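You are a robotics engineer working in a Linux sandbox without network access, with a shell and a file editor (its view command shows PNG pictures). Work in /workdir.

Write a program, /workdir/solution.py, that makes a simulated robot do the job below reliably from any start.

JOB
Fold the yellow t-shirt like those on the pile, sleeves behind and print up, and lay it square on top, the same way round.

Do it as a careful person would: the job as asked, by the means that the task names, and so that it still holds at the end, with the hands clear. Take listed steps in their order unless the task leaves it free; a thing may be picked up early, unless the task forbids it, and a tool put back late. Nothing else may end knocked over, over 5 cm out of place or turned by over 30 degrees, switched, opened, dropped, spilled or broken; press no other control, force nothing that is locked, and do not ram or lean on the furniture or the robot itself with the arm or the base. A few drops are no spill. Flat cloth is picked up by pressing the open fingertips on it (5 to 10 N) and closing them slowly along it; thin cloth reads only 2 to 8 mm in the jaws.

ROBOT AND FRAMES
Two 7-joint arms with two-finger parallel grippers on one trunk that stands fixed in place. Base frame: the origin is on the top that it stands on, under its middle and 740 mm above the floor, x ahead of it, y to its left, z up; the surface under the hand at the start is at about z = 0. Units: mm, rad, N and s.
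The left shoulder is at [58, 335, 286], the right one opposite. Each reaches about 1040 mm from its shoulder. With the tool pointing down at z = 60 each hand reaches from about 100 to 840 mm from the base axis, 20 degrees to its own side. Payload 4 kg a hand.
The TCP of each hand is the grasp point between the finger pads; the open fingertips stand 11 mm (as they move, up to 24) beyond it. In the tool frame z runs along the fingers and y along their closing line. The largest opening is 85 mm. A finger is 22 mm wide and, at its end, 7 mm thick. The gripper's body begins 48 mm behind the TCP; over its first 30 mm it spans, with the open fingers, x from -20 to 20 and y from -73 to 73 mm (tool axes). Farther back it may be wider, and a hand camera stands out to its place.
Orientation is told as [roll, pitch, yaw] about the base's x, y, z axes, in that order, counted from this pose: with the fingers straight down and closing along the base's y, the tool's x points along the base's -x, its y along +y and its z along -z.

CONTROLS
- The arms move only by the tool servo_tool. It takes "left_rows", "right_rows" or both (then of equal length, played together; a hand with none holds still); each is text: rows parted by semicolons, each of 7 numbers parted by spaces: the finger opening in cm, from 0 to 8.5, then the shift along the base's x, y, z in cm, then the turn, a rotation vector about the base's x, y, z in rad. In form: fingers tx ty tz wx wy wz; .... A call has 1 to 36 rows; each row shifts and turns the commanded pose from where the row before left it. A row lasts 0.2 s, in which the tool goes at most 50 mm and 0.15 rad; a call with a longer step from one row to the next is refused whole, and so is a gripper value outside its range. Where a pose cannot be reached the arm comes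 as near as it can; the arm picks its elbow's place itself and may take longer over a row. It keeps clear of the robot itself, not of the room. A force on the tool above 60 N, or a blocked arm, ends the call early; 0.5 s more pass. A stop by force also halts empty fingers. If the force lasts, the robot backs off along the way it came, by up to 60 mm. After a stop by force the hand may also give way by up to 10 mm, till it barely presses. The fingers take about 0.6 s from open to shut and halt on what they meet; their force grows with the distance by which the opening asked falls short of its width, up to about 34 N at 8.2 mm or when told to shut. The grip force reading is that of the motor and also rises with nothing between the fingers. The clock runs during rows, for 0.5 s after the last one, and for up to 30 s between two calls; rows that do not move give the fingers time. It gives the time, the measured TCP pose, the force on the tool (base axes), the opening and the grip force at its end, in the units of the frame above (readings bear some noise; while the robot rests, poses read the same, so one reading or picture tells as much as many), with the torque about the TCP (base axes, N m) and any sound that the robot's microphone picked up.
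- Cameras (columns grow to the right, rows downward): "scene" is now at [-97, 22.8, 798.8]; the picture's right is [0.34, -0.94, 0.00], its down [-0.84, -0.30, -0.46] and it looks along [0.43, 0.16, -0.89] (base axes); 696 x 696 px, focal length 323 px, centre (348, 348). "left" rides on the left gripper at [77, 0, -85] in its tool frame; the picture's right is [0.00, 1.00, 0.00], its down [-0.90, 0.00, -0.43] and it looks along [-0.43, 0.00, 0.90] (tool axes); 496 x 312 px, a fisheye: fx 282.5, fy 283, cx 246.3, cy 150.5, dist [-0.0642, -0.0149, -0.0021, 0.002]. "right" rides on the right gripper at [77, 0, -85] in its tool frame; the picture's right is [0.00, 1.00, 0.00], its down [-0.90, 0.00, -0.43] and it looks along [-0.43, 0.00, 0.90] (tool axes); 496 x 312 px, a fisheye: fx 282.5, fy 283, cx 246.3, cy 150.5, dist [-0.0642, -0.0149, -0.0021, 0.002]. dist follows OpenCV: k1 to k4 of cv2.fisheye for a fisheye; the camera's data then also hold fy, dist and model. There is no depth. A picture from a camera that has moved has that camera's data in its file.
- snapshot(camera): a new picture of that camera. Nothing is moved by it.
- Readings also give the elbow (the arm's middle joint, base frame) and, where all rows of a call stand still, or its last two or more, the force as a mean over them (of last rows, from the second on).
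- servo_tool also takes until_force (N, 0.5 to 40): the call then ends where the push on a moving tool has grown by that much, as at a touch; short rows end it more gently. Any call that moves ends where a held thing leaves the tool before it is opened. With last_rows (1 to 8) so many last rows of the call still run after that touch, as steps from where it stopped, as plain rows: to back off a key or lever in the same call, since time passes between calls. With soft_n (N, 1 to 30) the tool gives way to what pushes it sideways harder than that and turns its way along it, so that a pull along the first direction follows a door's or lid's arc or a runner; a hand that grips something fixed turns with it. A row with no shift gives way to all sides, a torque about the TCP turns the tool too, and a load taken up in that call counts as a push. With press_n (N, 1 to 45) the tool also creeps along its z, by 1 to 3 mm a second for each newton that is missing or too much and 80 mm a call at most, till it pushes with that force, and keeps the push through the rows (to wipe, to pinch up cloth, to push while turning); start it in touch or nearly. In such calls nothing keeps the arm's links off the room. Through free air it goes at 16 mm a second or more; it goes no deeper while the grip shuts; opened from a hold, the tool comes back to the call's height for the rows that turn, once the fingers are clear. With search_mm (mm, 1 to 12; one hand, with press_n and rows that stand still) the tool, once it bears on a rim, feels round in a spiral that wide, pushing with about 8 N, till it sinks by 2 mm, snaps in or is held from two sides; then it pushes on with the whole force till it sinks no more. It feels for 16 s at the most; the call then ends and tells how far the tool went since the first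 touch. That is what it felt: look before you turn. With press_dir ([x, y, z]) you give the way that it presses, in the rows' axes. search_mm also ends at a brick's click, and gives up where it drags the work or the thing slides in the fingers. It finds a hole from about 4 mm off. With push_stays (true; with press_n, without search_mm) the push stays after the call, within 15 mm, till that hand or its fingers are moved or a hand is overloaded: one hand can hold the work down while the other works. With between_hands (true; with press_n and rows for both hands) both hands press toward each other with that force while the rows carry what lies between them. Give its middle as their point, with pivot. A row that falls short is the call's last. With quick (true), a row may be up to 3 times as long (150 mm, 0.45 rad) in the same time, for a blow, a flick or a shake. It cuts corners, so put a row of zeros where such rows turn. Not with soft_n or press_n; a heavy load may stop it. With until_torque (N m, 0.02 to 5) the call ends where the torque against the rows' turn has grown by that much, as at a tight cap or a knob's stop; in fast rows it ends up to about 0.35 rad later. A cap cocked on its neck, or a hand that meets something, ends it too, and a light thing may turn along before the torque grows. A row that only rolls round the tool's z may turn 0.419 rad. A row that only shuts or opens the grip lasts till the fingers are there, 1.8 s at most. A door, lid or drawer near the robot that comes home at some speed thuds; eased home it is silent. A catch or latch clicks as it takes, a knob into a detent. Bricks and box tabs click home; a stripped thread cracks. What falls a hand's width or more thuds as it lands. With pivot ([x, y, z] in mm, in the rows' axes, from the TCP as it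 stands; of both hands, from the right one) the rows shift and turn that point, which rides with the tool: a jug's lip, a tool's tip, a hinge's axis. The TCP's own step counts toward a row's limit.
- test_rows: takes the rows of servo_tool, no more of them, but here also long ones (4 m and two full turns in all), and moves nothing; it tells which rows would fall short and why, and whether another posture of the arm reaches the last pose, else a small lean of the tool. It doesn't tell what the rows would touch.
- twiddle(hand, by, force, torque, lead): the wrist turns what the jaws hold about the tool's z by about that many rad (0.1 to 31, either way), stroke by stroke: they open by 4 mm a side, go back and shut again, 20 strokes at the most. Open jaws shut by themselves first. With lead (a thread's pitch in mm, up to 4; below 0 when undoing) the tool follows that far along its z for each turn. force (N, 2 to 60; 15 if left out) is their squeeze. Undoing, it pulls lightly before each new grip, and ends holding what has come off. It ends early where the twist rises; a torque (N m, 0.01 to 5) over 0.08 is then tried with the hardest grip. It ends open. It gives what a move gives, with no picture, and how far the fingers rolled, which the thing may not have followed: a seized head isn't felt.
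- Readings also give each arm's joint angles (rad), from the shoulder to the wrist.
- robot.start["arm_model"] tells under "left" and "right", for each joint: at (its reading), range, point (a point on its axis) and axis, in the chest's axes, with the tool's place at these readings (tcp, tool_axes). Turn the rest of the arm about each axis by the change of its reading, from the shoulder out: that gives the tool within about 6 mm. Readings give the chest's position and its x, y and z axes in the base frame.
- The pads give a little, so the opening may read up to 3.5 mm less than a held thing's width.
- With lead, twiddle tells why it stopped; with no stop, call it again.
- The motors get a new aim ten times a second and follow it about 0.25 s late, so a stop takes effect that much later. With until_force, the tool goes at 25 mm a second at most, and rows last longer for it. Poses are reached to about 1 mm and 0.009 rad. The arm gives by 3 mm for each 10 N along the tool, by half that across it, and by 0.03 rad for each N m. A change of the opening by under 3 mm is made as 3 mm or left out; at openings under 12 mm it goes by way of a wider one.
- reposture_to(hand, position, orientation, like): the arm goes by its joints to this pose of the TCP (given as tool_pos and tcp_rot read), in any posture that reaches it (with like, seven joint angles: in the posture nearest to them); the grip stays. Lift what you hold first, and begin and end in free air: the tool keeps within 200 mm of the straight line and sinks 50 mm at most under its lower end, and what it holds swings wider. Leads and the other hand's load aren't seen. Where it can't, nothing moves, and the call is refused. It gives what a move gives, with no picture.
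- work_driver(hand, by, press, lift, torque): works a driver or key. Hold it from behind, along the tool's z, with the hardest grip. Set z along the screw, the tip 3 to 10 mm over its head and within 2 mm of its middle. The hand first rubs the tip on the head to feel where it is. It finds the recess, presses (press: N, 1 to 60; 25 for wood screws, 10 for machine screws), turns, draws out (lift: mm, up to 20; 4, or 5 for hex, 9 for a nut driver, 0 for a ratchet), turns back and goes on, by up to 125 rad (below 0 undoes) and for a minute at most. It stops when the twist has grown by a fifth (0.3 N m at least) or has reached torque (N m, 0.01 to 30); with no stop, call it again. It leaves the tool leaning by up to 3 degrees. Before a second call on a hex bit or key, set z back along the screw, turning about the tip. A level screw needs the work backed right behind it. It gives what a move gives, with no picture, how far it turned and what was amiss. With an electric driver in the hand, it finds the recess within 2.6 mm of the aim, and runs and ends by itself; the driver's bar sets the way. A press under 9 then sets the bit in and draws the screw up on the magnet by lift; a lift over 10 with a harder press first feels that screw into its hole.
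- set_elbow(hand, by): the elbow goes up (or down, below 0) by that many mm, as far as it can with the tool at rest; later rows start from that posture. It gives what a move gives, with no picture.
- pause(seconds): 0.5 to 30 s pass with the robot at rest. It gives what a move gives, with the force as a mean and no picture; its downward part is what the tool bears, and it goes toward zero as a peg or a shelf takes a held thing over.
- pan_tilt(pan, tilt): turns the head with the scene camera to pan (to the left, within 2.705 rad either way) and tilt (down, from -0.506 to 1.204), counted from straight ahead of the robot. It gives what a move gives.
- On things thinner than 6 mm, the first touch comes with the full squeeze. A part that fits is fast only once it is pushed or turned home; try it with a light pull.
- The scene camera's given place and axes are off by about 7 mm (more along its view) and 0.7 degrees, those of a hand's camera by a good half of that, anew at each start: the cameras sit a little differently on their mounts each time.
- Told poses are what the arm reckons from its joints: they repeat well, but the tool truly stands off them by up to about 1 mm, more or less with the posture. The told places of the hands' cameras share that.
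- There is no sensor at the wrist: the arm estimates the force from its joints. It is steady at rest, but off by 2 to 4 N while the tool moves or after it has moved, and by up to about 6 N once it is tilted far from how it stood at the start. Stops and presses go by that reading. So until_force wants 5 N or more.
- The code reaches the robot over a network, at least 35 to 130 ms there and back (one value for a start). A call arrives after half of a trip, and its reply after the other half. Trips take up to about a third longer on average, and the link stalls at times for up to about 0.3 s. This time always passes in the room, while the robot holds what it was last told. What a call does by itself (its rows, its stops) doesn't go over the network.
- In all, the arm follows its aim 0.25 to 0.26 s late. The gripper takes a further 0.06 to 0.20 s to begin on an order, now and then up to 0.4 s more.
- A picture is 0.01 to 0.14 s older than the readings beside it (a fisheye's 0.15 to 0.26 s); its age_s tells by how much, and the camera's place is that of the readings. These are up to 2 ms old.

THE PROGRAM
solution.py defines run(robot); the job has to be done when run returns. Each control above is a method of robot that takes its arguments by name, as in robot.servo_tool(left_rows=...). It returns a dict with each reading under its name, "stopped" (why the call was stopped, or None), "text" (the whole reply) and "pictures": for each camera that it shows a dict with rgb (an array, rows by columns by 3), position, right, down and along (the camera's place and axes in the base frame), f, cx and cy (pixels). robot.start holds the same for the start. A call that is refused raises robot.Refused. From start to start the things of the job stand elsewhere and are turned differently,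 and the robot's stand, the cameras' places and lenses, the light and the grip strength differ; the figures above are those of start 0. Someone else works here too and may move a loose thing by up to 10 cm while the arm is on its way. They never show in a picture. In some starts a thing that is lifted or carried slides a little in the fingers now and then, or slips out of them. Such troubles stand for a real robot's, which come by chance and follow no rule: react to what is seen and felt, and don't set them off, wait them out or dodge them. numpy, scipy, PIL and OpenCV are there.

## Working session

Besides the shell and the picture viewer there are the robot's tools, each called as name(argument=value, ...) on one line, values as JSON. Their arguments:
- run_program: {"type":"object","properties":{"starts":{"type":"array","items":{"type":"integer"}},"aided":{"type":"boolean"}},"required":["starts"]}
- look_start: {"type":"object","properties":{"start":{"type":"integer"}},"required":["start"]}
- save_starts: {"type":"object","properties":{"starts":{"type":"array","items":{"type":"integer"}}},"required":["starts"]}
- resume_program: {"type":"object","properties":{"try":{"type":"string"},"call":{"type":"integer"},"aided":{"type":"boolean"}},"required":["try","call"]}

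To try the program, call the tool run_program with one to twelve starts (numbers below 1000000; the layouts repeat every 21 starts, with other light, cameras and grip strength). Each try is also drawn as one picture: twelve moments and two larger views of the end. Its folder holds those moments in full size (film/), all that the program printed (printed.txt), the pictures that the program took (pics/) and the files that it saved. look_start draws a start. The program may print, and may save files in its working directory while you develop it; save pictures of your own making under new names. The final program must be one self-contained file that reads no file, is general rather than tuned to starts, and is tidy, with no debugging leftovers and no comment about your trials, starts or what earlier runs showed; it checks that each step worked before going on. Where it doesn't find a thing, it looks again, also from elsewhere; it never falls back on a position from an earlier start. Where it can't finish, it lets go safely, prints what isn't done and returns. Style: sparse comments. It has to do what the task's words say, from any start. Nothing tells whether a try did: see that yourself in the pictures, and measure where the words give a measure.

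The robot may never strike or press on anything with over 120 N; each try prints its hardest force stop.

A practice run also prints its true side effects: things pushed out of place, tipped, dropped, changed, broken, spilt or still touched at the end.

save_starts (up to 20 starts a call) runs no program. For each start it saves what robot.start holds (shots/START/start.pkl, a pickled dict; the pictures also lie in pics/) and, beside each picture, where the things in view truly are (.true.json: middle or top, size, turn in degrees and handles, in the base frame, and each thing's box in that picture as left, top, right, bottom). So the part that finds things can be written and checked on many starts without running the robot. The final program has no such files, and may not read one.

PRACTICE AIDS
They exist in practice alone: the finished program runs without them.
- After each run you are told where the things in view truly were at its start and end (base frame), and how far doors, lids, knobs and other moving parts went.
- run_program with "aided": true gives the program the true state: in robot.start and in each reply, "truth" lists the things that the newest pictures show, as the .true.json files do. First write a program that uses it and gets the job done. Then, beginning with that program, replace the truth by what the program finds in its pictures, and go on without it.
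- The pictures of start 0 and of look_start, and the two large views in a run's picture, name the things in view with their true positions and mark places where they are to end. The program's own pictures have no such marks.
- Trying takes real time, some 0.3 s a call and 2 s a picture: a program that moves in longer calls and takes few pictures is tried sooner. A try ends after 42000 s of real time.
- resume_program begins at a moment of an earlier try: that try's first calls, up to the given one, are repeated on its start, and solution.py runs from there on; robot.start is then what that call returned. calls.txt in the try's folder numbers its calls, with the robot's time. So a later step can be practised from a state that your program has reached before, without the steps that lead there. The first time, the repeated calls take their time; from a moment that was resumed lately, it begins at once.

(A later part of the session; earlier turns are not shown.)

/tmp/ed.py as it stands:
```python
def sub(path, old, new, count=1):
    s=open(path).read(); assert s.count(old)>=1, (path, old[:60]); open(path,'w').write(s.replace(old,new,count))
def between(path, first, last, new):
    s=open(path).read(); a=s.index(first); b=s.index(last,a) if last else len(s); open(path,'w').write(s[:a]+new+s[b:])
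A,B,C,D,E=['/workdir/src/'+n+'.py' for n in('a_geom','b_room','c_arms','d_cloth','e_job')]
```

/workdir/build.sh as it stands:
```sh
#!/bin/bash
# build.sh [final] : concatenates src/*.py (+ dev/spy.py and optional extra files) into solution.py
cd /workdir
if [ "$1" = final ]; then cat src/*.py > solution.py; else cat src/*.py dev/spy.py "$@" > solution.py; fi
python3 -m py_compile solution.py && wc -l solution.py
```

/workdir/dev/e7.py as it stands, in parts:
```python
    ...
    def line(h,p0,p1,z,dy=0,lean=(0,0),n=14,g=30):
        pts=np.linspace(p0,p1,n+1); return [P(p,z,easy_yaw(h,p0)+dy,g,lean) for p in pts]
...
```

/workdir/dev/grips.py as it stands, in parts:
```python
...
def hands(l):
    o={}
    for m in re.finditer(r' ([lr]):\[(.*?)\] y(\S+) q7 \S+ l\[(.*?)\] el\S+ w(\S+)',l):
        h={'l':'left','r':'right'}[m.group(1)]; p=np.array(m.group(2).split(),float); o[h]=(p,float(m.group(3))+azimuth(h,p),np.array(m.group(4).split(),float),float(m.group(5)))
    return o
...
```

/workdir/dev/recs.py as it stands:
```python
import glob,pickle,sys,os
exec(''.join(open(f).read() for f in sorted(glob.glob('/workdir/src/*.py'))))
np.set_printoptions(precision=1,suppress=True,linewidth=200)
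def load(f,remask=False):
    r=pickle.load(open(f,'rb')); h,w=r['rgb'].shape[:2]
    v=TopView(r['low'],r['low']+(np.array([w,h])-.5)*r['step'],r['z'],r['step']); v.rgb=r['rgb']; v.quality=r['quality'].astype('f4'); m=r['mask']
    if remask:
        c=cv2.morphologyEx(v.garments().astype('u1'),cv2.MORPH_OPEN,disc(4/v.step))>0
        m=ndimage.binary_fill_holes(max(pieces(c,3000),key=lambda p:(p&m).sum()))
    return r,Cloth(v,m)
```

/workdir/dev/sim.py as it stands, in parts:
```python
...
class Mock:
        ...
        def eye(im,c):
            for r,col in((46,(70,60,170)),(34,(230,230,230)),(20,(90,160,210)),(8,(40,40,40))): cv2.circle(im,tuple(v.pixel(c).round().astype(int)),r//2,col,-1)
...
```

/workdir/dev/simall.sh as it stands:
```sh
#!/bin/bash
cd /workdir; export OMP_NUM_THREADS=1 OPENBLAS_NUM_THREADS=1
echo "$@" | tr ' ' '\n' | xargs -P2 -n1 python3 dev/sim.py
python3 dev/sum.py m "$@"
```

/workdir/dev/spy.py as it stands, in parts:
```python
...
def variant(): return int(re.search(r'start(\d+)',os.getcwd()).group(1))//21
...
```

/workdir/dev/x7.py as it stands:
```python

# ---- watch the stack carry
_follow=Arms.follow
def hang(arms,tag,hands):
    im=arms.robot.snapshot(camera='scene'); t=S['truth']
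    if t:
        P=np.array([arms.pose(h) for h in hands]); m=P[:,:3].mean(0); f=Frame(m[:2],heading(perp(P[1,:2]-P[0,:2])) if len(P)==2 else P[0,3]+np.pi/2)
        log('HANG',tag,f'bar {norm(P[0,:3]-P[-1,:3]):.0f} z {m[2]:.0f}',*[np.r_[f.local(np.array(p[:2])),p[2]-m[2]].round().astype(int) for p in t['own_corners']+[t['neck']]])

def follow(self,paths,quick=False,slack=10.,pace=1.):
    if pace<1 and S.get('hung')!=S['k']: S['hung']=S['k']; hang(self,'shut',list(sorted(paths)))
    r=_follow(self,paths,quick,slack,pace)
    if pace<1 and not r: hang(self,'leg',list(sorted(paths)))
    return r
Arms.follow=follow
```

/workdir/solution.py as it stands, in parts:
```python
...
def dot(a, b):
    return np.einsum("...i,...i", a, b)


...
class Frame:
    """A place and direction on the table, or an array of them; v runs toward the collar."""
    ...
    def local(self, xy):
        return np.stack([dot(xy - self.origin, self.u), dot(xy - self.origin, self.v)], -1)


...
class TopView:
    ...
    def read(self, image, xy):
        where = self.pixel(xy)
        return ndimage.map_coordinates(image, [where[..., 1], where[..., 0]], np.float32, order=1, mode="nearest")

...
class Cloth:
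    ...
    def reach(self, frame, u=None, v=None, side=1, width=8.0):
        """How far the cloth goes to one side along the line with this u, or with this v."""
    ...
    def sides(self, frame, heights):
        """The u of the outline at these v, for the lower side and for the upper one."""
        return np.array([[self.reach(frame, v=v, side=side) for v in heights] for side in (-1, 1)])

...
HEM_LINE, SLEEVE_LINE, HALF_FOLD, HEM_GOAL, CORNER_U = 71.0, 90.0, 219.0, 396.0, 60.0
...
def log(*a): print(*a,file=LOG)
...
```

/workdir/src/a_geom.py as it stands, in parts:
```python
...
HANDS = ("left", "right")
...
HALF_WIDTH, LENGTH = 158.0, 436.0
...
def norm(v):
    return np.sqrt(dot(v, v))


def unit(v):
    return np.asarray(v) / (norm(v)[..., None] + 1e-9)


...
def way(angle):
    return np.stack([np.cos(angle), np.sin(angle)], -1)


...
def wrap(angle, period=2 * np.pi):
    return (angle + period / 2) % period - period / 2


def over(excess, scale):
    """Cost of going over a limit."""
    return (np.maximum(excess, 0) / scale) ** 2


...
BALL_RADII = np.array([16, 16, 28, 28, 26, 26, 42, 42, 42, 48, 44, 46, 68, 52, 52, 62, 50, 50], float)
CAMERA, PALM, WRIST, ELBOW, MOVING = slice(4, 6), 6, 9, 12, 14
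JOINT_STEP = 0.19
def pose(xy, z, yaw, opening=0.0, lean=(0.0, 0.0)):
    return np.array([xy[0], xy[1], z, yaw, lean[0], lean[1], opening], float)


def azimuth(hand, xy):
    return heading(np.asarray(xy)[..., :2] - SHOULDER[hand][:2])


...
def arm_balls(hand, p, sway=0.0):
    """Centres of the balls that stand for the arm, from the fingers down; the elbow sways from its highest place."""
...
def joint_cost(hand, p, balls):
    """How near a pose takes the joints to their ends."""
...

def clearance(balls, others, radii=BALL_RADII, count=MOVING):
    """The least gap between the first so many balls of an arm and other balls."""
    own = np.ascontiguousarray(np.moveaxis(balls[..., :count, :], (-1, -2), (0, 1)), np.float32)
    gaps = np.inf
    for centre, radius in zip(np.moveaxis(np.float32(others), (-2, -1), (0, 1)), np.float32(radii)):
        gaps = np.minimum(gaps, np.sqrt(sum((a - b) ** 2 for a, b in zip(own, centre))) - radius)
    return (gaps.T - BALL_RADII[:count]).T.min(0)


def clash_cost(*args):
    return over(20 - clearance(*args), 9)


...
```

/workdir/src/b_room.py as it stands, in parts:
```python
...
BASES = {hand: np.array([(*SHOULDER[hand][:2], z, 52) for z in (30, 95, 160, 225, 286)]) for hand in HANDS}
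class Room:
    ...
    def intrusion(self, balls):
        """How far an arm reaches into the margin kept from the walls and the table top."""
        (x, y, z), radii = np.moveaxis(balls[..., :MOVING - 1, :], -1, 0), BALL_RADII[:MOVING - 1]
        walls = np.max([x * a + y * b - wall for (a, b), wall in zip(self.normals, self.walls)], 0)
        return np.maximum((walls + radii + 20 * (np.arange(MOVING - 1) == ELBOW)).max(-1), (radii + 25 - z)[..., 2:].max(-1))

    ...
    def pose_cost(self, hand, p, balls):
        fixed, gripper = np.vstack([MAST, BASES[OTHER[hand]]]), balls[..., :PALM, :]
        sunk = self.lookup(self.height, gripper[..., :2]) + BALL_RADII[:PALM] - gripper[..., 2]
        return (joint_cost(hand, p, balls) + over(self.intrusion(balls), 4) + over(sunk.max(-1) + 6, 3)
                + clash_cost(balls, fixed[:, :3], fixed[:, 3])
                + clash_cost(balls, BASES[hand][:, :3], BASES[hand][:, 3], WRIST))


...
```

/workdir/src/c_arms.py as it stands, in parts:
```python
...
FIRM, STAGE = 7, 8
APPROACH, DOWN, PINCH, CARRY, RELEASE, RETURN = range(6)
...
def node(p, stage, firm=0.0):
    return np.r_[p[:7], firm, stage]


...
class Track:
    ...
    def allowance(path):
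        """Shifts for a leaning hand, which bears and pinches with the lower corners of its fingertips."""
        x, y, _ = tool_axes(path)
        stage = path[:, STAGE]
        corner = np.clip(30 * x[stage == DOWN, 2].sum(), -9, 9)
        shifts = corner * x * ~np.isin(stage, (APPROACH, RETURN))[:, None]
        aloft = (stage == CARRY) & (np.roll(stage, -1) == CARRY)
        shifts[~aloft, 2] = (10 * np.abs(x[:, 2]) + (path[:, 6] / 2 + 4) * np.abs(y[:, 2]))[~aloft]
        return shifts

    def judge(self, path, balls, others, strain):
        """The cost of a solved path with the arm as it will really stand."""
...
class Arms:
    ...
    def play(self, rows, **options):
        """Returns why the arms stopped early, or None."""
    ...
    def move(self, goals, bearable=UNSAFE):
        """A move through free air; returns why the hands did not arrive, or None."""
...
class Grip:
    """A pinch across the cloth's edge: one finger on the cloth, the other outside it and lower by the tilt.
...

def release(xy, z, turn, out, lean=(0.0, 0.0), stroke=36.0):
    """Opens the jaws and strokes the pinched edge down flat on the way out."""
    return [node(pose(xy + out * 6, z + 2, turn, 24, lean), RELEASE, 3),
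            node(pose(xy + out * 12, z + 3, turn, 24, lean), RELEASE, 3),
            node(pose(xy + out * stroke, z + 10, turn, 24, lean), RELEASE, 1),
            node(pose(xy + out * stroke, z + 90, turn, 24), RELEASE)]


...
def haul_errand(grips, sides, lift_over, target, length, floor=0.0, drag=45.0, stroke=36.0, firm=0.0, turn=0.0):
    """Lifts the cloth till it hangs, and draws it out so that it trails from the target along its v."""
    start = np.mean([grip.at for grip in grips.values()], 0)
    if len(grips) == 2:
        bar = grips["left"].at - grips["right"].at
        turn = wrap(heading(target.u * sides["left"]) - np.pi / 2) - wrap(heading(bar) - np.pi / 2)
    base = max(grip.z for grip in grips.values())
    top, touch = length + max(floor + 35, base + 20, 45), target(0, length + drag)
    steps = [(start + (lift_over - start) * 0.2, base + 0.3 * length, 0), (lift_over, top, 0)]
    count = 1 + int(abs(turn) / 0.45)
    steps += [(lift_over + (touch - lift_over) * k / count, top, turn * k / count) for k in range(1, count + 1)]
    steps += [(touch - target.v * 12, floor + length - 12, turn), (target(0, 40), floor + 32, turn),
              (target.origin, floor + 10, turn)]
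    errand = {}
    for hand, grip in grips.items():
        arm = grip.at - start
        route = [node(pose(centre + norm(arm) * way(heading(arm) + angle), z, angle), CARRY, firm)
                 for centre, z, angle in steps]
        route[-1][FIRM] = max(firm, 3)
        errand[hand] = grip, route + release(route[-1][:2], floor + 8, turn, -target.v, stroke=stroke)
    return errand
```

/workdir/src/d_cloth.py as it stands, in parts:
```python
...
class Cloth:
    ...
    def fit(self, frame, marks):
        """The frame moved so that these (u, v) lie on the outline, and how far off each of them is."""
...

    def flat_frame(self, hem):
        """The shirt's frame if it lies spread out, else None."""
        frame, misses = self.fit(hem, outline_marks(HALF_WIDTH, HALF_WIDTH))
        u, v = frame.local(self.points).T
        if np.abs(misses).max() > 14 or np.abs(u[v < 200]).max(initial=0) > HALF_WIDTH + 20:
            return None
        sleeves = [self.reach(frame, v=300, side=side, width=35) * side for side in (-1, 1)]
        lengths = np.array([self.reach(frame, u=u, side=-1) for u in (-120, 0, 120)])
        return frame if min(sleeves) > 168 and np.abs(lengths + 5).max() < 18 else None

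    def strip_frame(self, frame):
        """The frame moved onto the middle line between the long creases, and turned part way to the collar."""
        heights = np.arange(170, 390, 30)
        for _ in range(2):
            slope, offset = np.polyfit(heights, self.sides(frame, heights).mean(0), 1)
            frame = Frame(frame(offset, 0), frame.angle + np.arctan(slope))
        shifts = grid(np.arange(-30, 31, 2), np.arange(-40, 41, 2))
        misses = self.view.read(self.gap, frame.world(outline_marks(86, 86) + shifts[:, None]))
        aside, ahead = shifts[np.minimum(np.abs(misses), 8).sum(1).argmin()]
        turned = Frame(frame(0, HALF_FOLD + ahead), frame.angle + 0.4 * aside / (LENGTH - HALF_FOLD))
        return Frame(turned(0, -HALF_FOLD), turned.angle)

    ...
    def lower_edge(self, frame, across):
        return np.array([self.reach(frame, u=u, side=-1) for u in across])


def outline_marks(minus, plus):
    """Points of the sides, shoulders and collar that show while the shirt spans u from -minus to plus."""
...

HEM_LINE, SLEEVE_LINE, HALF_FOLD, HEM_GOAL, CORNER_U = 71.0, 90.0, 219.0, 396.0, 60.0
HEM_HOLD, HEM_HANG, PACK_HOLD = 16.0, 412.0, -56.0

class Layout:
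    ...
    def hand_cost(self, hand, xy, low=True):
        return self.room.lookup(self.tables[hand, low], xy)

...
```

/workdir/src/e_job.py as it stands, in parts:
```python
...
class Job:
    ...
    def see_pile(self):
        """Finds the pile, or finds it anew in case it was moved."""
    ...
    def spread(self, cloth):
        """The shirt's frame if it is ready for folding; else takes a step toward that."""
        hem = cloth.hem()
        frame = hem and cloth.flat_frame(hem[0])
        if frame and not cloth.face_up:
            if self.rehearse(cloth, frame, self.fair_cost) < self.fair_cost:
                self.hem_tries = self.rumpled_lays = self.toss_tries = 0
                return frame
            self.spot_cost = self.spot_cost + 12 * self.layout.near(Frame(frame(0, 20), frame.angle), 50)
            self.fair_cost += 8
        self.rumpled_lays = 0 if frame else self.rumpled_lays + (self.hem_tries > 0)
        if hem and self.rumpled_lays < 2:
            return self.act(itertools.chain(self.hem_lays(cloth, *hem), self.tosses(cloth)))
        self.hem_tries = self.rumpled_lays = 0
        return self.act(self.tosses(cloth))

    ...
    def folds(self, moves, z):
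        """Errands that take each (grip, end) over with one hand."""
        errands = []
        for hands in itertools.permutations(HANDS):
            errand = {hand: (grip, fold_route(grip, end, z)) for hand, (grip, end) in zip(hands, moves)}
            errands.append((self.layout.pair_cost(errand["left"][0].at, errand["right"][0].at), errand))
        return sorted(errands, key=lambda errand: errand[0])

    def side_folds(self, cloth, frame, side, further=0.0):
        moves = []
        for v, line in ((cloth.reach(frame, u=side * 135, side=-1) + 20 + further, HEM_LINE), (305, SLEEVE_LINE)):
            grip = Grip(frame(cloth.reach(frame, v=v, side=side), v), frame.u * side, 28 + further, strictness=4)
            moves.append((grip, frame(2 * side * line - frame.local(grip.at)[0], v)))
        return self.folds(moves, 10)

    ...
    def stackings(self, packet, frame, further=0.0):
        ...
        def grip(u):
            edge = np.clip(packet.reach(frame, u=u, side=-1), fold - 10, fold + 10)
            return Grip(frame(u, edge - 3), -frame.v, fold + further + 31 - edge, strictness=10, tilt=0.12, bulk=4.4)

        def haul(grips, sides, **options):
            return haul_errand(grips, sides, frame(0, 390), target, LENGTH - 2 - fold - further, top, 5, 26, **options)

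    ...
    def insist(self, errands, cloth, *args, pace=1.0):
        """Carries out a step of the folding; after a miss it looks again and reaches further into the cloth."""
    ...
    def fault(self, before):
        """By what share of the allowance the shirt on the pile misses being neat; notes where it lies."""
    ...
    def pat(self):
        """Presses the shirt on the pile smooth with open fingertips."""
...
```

```bash
cd /workdir && cat > dev/crease.py <<'EOF'
exec(open('/workdir/dev/grips.py').read().split('Z=[]')[0])
Z=[];hs=np.array([45,130,220,305,375])
for run in sys.argv[1:]:
 for d in sorted(glob.glob(f'/workdir/runs/{run}*')):
    L=open(d+'/log.txt').read().split('\n'); line=eval(re.search(r'HEM_LINE, SLEEVE_LINE.*= (.*)',open(d+'/solution.py').read()).group(1))[:2]; todo=None
    for i,l in enumerate(L):
        if l.startswith('== fold'): k=-1
        if l.startswith('  fit'): x=[float(a) for a in re.findall(r'-?[\d.]+',l.split('miss')[0])]; fr=Frame(x[:2],np.radians(x[2]))
        if l.startswith('== side_folds'): k+=1; todo=(f,fr,k); P=[]
        if l.startswith('!!'): todo=None
        if todo and l.startswith('  [') and ' t=' in l: P.append(l)
        if l.startswith('SHIRT'):
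            f=l.split()[1]
            if todo and todo[2]<2:
              try:
                f0,g,k=todo; side=2*k-1; r0,c0=load(f'{d}/{f0}.pkl'); r1,c1=load(f'{d}/{f}.pkl')
                j=max(n for n,m in enumerate(P) if ' 10p ' in m); A,B=hands(P[j]),hands(P[j+1]); h=max(B,key=lambda h:g.local(B[h][0][:2])[1])
                A={**hands(next(m for m in P if ' 10p ' in m)),**A}; a,b=g.local(A[h][0][:2]),g.local(B[h][0][:2])
                dn=g.local(np.array(r1['truth']['neck'][:2]))[0]
                s=side*(c1.sides(g,hs)[k]-dn*hs/423); reach=side*c0.reach(g,v=305,side=side)
                Z.append([k-.5,reach-205,side*dot(B[h][2],g.u),A[h][3]-4,side*(a[0]+b[0])/2-line[1],side*dn,*(s-np.interp(hs,(20,305),line))])
              except Setback: pass
            todo=None
Z=np.array(Z); print(len(Z),Z.mean(0),Z.std(0))
for cols in ([0,1],[0,1,2,3,4]):
  for j in range(6,11):
    X=np.c_[np.ones(len(Z)),Z[:,cols]]; c=np.linalg.lstsq(X,Z[:,j],rcond=None)[0]; print(hs[j-6],c.round(2).tolist(),Z[:,j].std().round(1),(Z[:,j]-X@c).std().round(1))
o=Z[Z[:,1].argsort()]
for part in np.array_split(o,6): print(part[:,1].mean()+205,part[:,5:].mean(0),part[:,5:].std(0))
EOF
python3 dev/crease.py 024 025
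```

```text
54 [-0.   5.7  0.1 -0.5  0.1  2.   0.8  0.3 -2.4 -6.1 -2.2] [ 0.5 21.6  0.1  1.3  0.9  6.9  6.8  5.9  7.   8.7 10.6]
45 [0.74, 2.26, 0.02] 6.8 6.7
130 [0.57, 1.42, -0.05] 5.9 5.8
220 [-1.71, 0.34, -0.12] 7.0 6.5
305 [-5.16, -0.69, -0.16] 8.7 7.9
375 [-1.2, -5.0, -0.18] 10.6 9.2
45 [-0.74, 2.85, 0.01, 15.33, -0.09, -1.19] 6.8 6.5
130 [1.08, 1.83, -0.06, -6.07, -0.65, -0.97] 5.9 5.7
220 [-0.74, 0.62, -0.13, -10.74, -0.65, -0.78] 7.0 6.4
305 [-4.61, -0.14, -0.18, -7.24, -0.91, -1.11] 8.7 7.8
375 [-2.96, -3.67, -0.24, 12.41, -1.68, -1.25] 10.6 8.9
182.4994359352397 [ 2.3 -1.2  1.   1.9  1.1  7.8] [ 5.  10.5  6.1  4.4  5.4  7.3]
193.02319584644854 [ 0.9  2.3  3.2 -0.2 -3.7 -1.7] [3.8 6.  5.2 4.7 4.4 5.1]
201.75997536391003 [-1.5  1.8  1.5 -0.1 -4.1 -0.9] [8.  6.7 5.  5.6 6.9 9.1]
211.76138556424814 [  5.7  -1.   -2.6  -5.9 -10.4  -4.4] [4.6 6.4 4.5 4.9 6.  8.3]
231.97988997339905 [ 0.8  2.   0.  -3.4 -8.1 -4.3] [ 9.3  3.   5.1  7.6  9.4 10. ]
243.10880151363236 [  3.8   0.9  -1.5  -6.7 -11.2  -9.4] [ 6.4  5.   7.1  8.9 11.3 13.2]
```

```bash
cd /workdir && cp -r src /tmp/src_025 && cat > /tmp/e1.py <<'EOF'
exec(open('/tmp/ed.py').read())
# collision margins
sub(A,'''CAMERA, PALM,''','''KEPT_RADII = BALL_RADII + np.r_[np.zeros(13), 8, 10, 12, 8, 8]
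CAMERA, PALM,''')
sub(A,"def clearance(balls, others, radii=BALL_RADII,","def clearance(balls, others, radii=KEPT_RADII,")
sub(B,'''        return (joint_cost(hand, p, balls) + over(self.intrusion(balls), 4) + over(sunk.max(-1) + 6, 3)
                + clash_cost(balls, fixed[:, :3], fixed[:, 3])
                + clash_cost(balls, BASES[hand][:, :3], BASES[hand][:, 3], WRIST))''',
'''        from_body = np.minimum(clearance(balls, fixed[:, :3], fixed[:, 3]),
                               clearance(balls, BASES[hand][:, :3], BASES[hand][:, 3], WRIST))
        return (joint_cost(hand, p, balls) + over(self.intrusion(balls), 4) + over(sunk.max(-1) + 6, 3)
                + over(28 - from_body, 3))''')
# lean at release
sub(C,'''        """Shifts for a leaning hand, which bears and pinches with the lower corners of its fingertips."""''',
'''        """Shifts for a leaning hand: it pinches with its lower corners, and hooks the edge that it leans over."""''')
sub(C,'''        return shifts

    def judge''','''        ending = ~aloft & np.isin(stage, (CARRY, RELEASE))
        if ending.any():
            out = unit(path[ending][-1, :2] - path[ending][0, :2])
            shifts[ending, :2] -= out * 30 * max(dot(path[ending][:-1, 4:6], out).mean(), 0)
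        return shifts

    def judge''')
sub(C,'''def release(xy, z, turn, out, lean=(0.0, 0.0), stroke=36.0):''','''def release(xy, z, turn, out, lean=(0.0, 0.0), stroke=36.0, firm=3.0):''')
sub(C,'''RELEASE, 3),
            node(pose(xy + out * 12, z + 3, turn, 24, lean), RELEASE, 3),
            node(pose(xy + out * stroke, z + 10, turn, 24, lean), RELEASE, 1),''','''RELEASE, firm),
            node(pose(xy + out * 12, z + 3, turn, 24, lean), RELEASE, firm),
            node(pose(xy + out * stroke, z + 10, turn, 24, lean), RELEASE, firm / 3),''')
sub(C,'''        route[-1][FIRM] = max(firm, 3)
        errand[hand] = grip, route + release(route[-1][:2], floor + 8, turn, -target.v, stroke=stroke)''',
'''        route[-1][FIRM] += 3
        errand[hand] = grip, route + release(route[-1][:2], floor + 8, turn, -target.v, stroke=stroke, firm=firm + 3)''')
sub(D,"71.0, 90.0, 219.0, 396.0, 60.0","75.0, 90.0, 216.0, 388.0, 60.0")
sub(D,"16.0, 412.0, -56.0","16.0, 412.0, -50.0")
sub(E,"fold + further + 31 - edge","fold + further + 35 - edge")
sub(E,"LENGTH - 2 - fold - further","LENGTH - 6 - fold - further")
between(E,"        moves = []\n        for v, line in","        return self.folds(moves, 10)",
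'''        low = cloth.reach(frame, u=side * 135, side=-1) + 20 + further
        hem, sleeve = (side * cloth.reach(frame, v=v, side=side) for v in (low, 305))
        # A tucked sleeve pays out on the way, and drawing it a little toward the hem brings the shoulder in.
        sleeve_line = SLEEVE_LINE + np.clip(0.2 * (sleeve - 205), -5, 4)
        moves, depth = [], 28 + further
        for u, v, line, down in ((hem, low, HEM_LINE, 0), (sleeve, 305, sleeve_line, 9)):
            grip = Grip(frame(side * u, v), frame.u * side, depth, strictness=4)
            moves.append((grip, frame(side * (2 * line - u + depth), v - down)))
''')
between(D,"    def flat_frame(self, hem):","    def strip_frame",
'''    def flat_frame(self, hem, width, leeway):
        """The shirt's frame if it lies spread out, else None; with a leeway of 1 it has to lie well."""
        frame, misses = self.fit(hem, outline_marks(HALF_WIDTH, HALF_WIDTH))
        u, v = frame.local(self.points).T
        if np.abs(misses + 2).max() > 9 * leeway or np.abs(u[v < 200]).max(initial=0) > HALF_WIDTH + 20:
            return None
        sleeve = min(self.reach(frame, v=300, side=side, width=35) * side for side in (-1, 1))
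        lengths = self.lower_edge(frame, (-120, 0, 120))
        return frame if max((218 - sleeve) / 30, (330 - width) / 36, np.abs(lengths + 4).max() / 11) < leeway else None

''')
sub(E,"frame = hem and cloth.flat_frame(hem[0])","frame = hem and cloth.flat_frame(*hem, 1.7)")
sub(E,'''        if frame and not cloth.face_up:
            if self.rehearse''','''        if frame and not cloth.face_up and cloth.flat_frame(*hem, max(1, 0.6 + 0.2 * self.hem_tries)):
            if self.rehearse''')
EOF
python3 /tmp/e1.py && cat > dev/x8.py <<'EOF'

# ---- slide experiment
def slide(self,centre,shift,turn,force):
    arms=self.arms; hand=min(HANDS,key=lambda hand:self.layout.hand_cost(hand,centre))
    poses=np.array([pose(centre,self.room.pile_top+22,azimuth(hand,centre)+t,85,way(azimuth(hand,centre)+t)*l) for t in np.arange(-1.6,1.7,.2) for l in np.arange(-.6,.61,.1)])
    balls=arm_balls(hand,poses); cost=self.room.pose_cost(hand,poses,balls)+3*norm(poses[:,4:6])+.3*np.abs(poses[:,3]-azimuth(hand,centre))
    low=poses[cost.argmin()]; high=low+np.eye(7)[2]*55
    log('== SLIDE',self.room.pile.local(centre),dot(shift,self.room.pile.u).round(),dot(shift,self.room.pile.v).round(),round(np.degrees(turn),1),'force',force)
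    if arms.move({hand:high},20) or arms.follow({hand:low[None]},slack=20): return
    arms.play({hand:[[8.5,0,0,0,0,0,0]]*5+[[8.5,*shift/60,0,0,0,turn/6]]*6},press_n=force,press_dir=[0,0,-1])
    arms.follow({hand:(arms.pose(hand)+np.eye(7)[2]*60)[None]})
def stack(self,packet,frame):
    before=self.see_pile() or self.see_pile(); pile=self.room.pile
    self.laid_at,self.take_off_tries=pile,0
    self.insist(self.stackings,packet,frame,pace=0.55)
    self.fault(before); own=self.laid_at; F=(2.5,6)[::1 if variant()%2 else -1]
    sign=lambda x:np.where(x<0,-1,1)
    d=pile.local(own(0,30))-(0,34); a=wrap(pile.angle-own.angle); d=sign(d)*np.maximum(np.abs(d),8); a=float(sign(a)*max(abs(a),.05))
    slide(self,own(0,30),-pile.u*d[0]-pile.v*d[1],a,F[0]); self.fault(before); own=self.laid_at
    slide(self,own(0,30),pile.u*12*sign(d[0])+pile.v*12*sign(d[1]),-.1*float(sign(a)),F[1]); self.fault(before)
    self.pat(); self.fault(before)
    return 0
Job.stack=stack
LIMIT=4200
EOF
./build.sh dev/x7.py dev/x8.py && timeout 560 dev/simall.sh 4 5; grep -h -E 'CHOSEN|SPOT' /tmp/m_start{4,5}/log.txt | cut -c1-100
```

```text
1909 solution.py
4 t(0.0@-120)0 T(3.5@135)1 H(9.1@-120)1 [19/37]|F3 F0 <the sides did not fold to the pile>T(3.6@-75)1 T(21.5@135)81 W[left wall -136 joint 9 clash 0]T(10.9@-75)10 T(3.4@-75)1 T(3.8@-75)1 t(10.8@-15)12 T(4.0@-75)0 T(4.1@-75)3 W[left wall 17 joint 0 clash 0]T(3.2@-75)1 T(3.8@-75)6 W[left wall 18 joint 0 clash 0]T(3.2@-75)1 t(0.0@-120)0 T(3.5@-75)1 H(6.2@-120)4 [15/37]|F2 F0 <the sides did not fold to the pile>T(3.6@-75)1
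5 t(0.9@105)0 T(6.6@75)4 H(8.8@-30)4 [31/52]|F1 F1 G12 W[right wall -48 joint 10 clash 0]S3  R:09_end fault 1.91 SLIDE R:10_end fault 1.91 SLIDE R:11_end fault 1.91 P R:12_end fault 1.91  t 306.1 real 89
SPOT 16/999 [406. 271.] @-120 place 2 5 7 1 0 cpu 4
SPOT 25/31 [535. 159.] @-165 place 2 7 8 4 4 cpu 9
SPOT 25/31 [341. 373.] @-105 place 3 12 7 1 1 cpu 5
SPOT 27/31 [466. 351.] @-120 place 2 15 7 1 1 cpu 6
SPOT 29/31 [510. 248.] @-135 place 5 12 7 0 4 cpu 6
SPOT 19/31 [470. -20.] @135 place 1 4 8 1 4 cpu 6
SPOT inf/31 [401. 453.] @-105 place 3 27 x cpu 3
SPOT inf/31 [276. 454.] @-90 place 6 21 x cpu 3
SPOT 25/31 [533.  64.] @150 place 2 7 11 4 0 cpu 7
SPOT inf/31 [366. -63.] @120 place 6 8 9 1 x cpu 9
SPOT inf/31 [533. -96.] @150 place 13 5 11 0 x cpu 6
SPOT 22/31 [555. 209.] @165 place 1 5 8 7 1 cpu 9
SPOT inf/31 [316. 274.] @-90 place 9 8 7 x cpu 3
SPOT inf/31 [596.  74.] @-180 place 17 x cpu 1
CHOSEN cpu 80 two True pile cost [10.6 74. ]
SPOT 28/999 [ 79. -64.] @-30 place 7 13 6 2 1 cpu 6
SPOT 31/43 [ 321. -353.] @105 place 8 19 2 1 2 cpu 6
SPOT 34/43 [146. -77.] @-60 place 16 7 8 3 1 cpu 7
SPOT inf/43 [ 126. -271.] @60 place 17 20 2 5 x cpu 4
SPOT inf/43 [ 96. -94.] @0 place 16 x cpu 2
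SPOT inf/43 [  86. -157.] @-60 place 17 x cpu 1
SPOT inf/43 [ 256. -454.] @90 place 13 29 3 x cpu 3
SPOT inf/43 [ 131. -473.] @75 place 11 x cpu 1
SPOT inf/43 [211. 105.] @-75 place 29 x cpu 1
SPOT 39/43 [301.  85.] @-105 place 15 13 7 4 1 cpu 9
SPOT inf/43 [  99. -244.] @30 place 18 21 2 1 x cpu 3
SPOT inf/43 [  19. -164.] @-30 place 18 x cpu 1
SPOT inf/43 [ 196. -154.] @-90 place 25 16 x cpu 4
SPOT inf/43 [142.  20.] @-45 place 30 7 4 3 x cpu 2
CHOSEN cpu 52 two True pile cost [72.4  5.1]
```

```bash
cd /workdir && ls && ls runs | tail -15 && cat build.sh && cat dev/x8.py && wc -l solution.py src/*
```

```text
__pycache__
build.sh
dev
pics
runs
sheet.py
shots
solution.py
src
start0
tv.py
v
024_start225
024_start227
024_start229
025_start231
025_start232
025_start234
025_start235
025_start236
025_start237
025_start239
025_start241
025_start243
025_start245
025_start247
025_start250
#!/bin/bash
# build.sh [final] : concatenates src/*.py (+ dev/spy.py and optional extra files) into solution.py
cd /workdir
if [ "$1" = final ]; then cat src/*.py > solution.py; else cat src/*.py dev/spy.py "$@" > solution.py; fi
python3 -m py_compile solution.py && wc -l solution.py

# ---- slide experiment
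def slide(self,centre,shift,turn,force):
    arms=self.arms; hand=min(HANDS,key=lambda hand:self.layout.hand_cost(hand,centre))
    poses=np.array([pose(centre,self.room.pile_top+22,azimuth(hand,centre)+t,85,way(azimuth(hand,centre)+t)*l) for t in np.arange(-1.6,1.7,.2) for l in np.arange(-.6,.61,.1)])
    balls=arm_balls(hand,poses); cost=self.room.pose_cost(hand,poses,balls)+3*norm(poses[:,4:6])+.3*np.abs(poses[:,3]-azimuth(hand,centre))
    low=poses[cost.argmin()]; high=low+np.eye(7)[2]*55
    log('== SLIDE',self.room.pile.local(centre),dot(shift,self.room.pile.u).round(),dot(shift,self.room.pile.v).round(),round(np.degrees(turn),1),'force',force)
    if arms.move({hand:high},20) or arms.follow({hand:low[None]},slack=20): return
    arms.play({hand:[[8.5,0,0,0,0,0,0]]*5+[[8.5,*shift/60,0,0,0,turn/6]]*6},press_n=force,press_dir=[0,0,-1])
    arms.follow({hand:(arms.pose(hand)+np.eye(7)[2]*60)[None]})
def stack(self,packet,frame):
    before=self.see_pile() or self.see_pile(); pile=self.room.pile
    self.laid_at,self.take_off_tries=pile,0
    self.insist(self.stackings,packet,frame,pace=0.55)
    self.fault(before); own=self.laid_at; F=(2.5,6)[::1 if variant()%2 else -1]
    sign=lambda x:np.where(x<0,-1,1)
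    d=pile.local(own(0,30))-(0,34); a=wrap(pile.angle-own.angle); d=sign(d)*np.maximum(np.abs(d),8); a=float(sign(a)*max(abs(a),.05))
    slide(self,own(0,30),-pile.u*d[0]-pile.v*d[1],a,F[0]); self.fault(before); own=self.laid_at
    slide(self,own(0,30),pile.u*12*sign(d[0])+pile.v*12*sign(d[1]),-.1*float(sign(a)),F[1]); self.fault(before)
    self.pat(); self.fault(before)
    return 0
Job.stack=stack
LIMIT=4200
  1909 solution.py
   387 src/a_geom.py
   148 src/b_room.py
   490 src/c_arms.py
   219 src/d_cloth.py
   509 src/e_job.py
  3662 total
```

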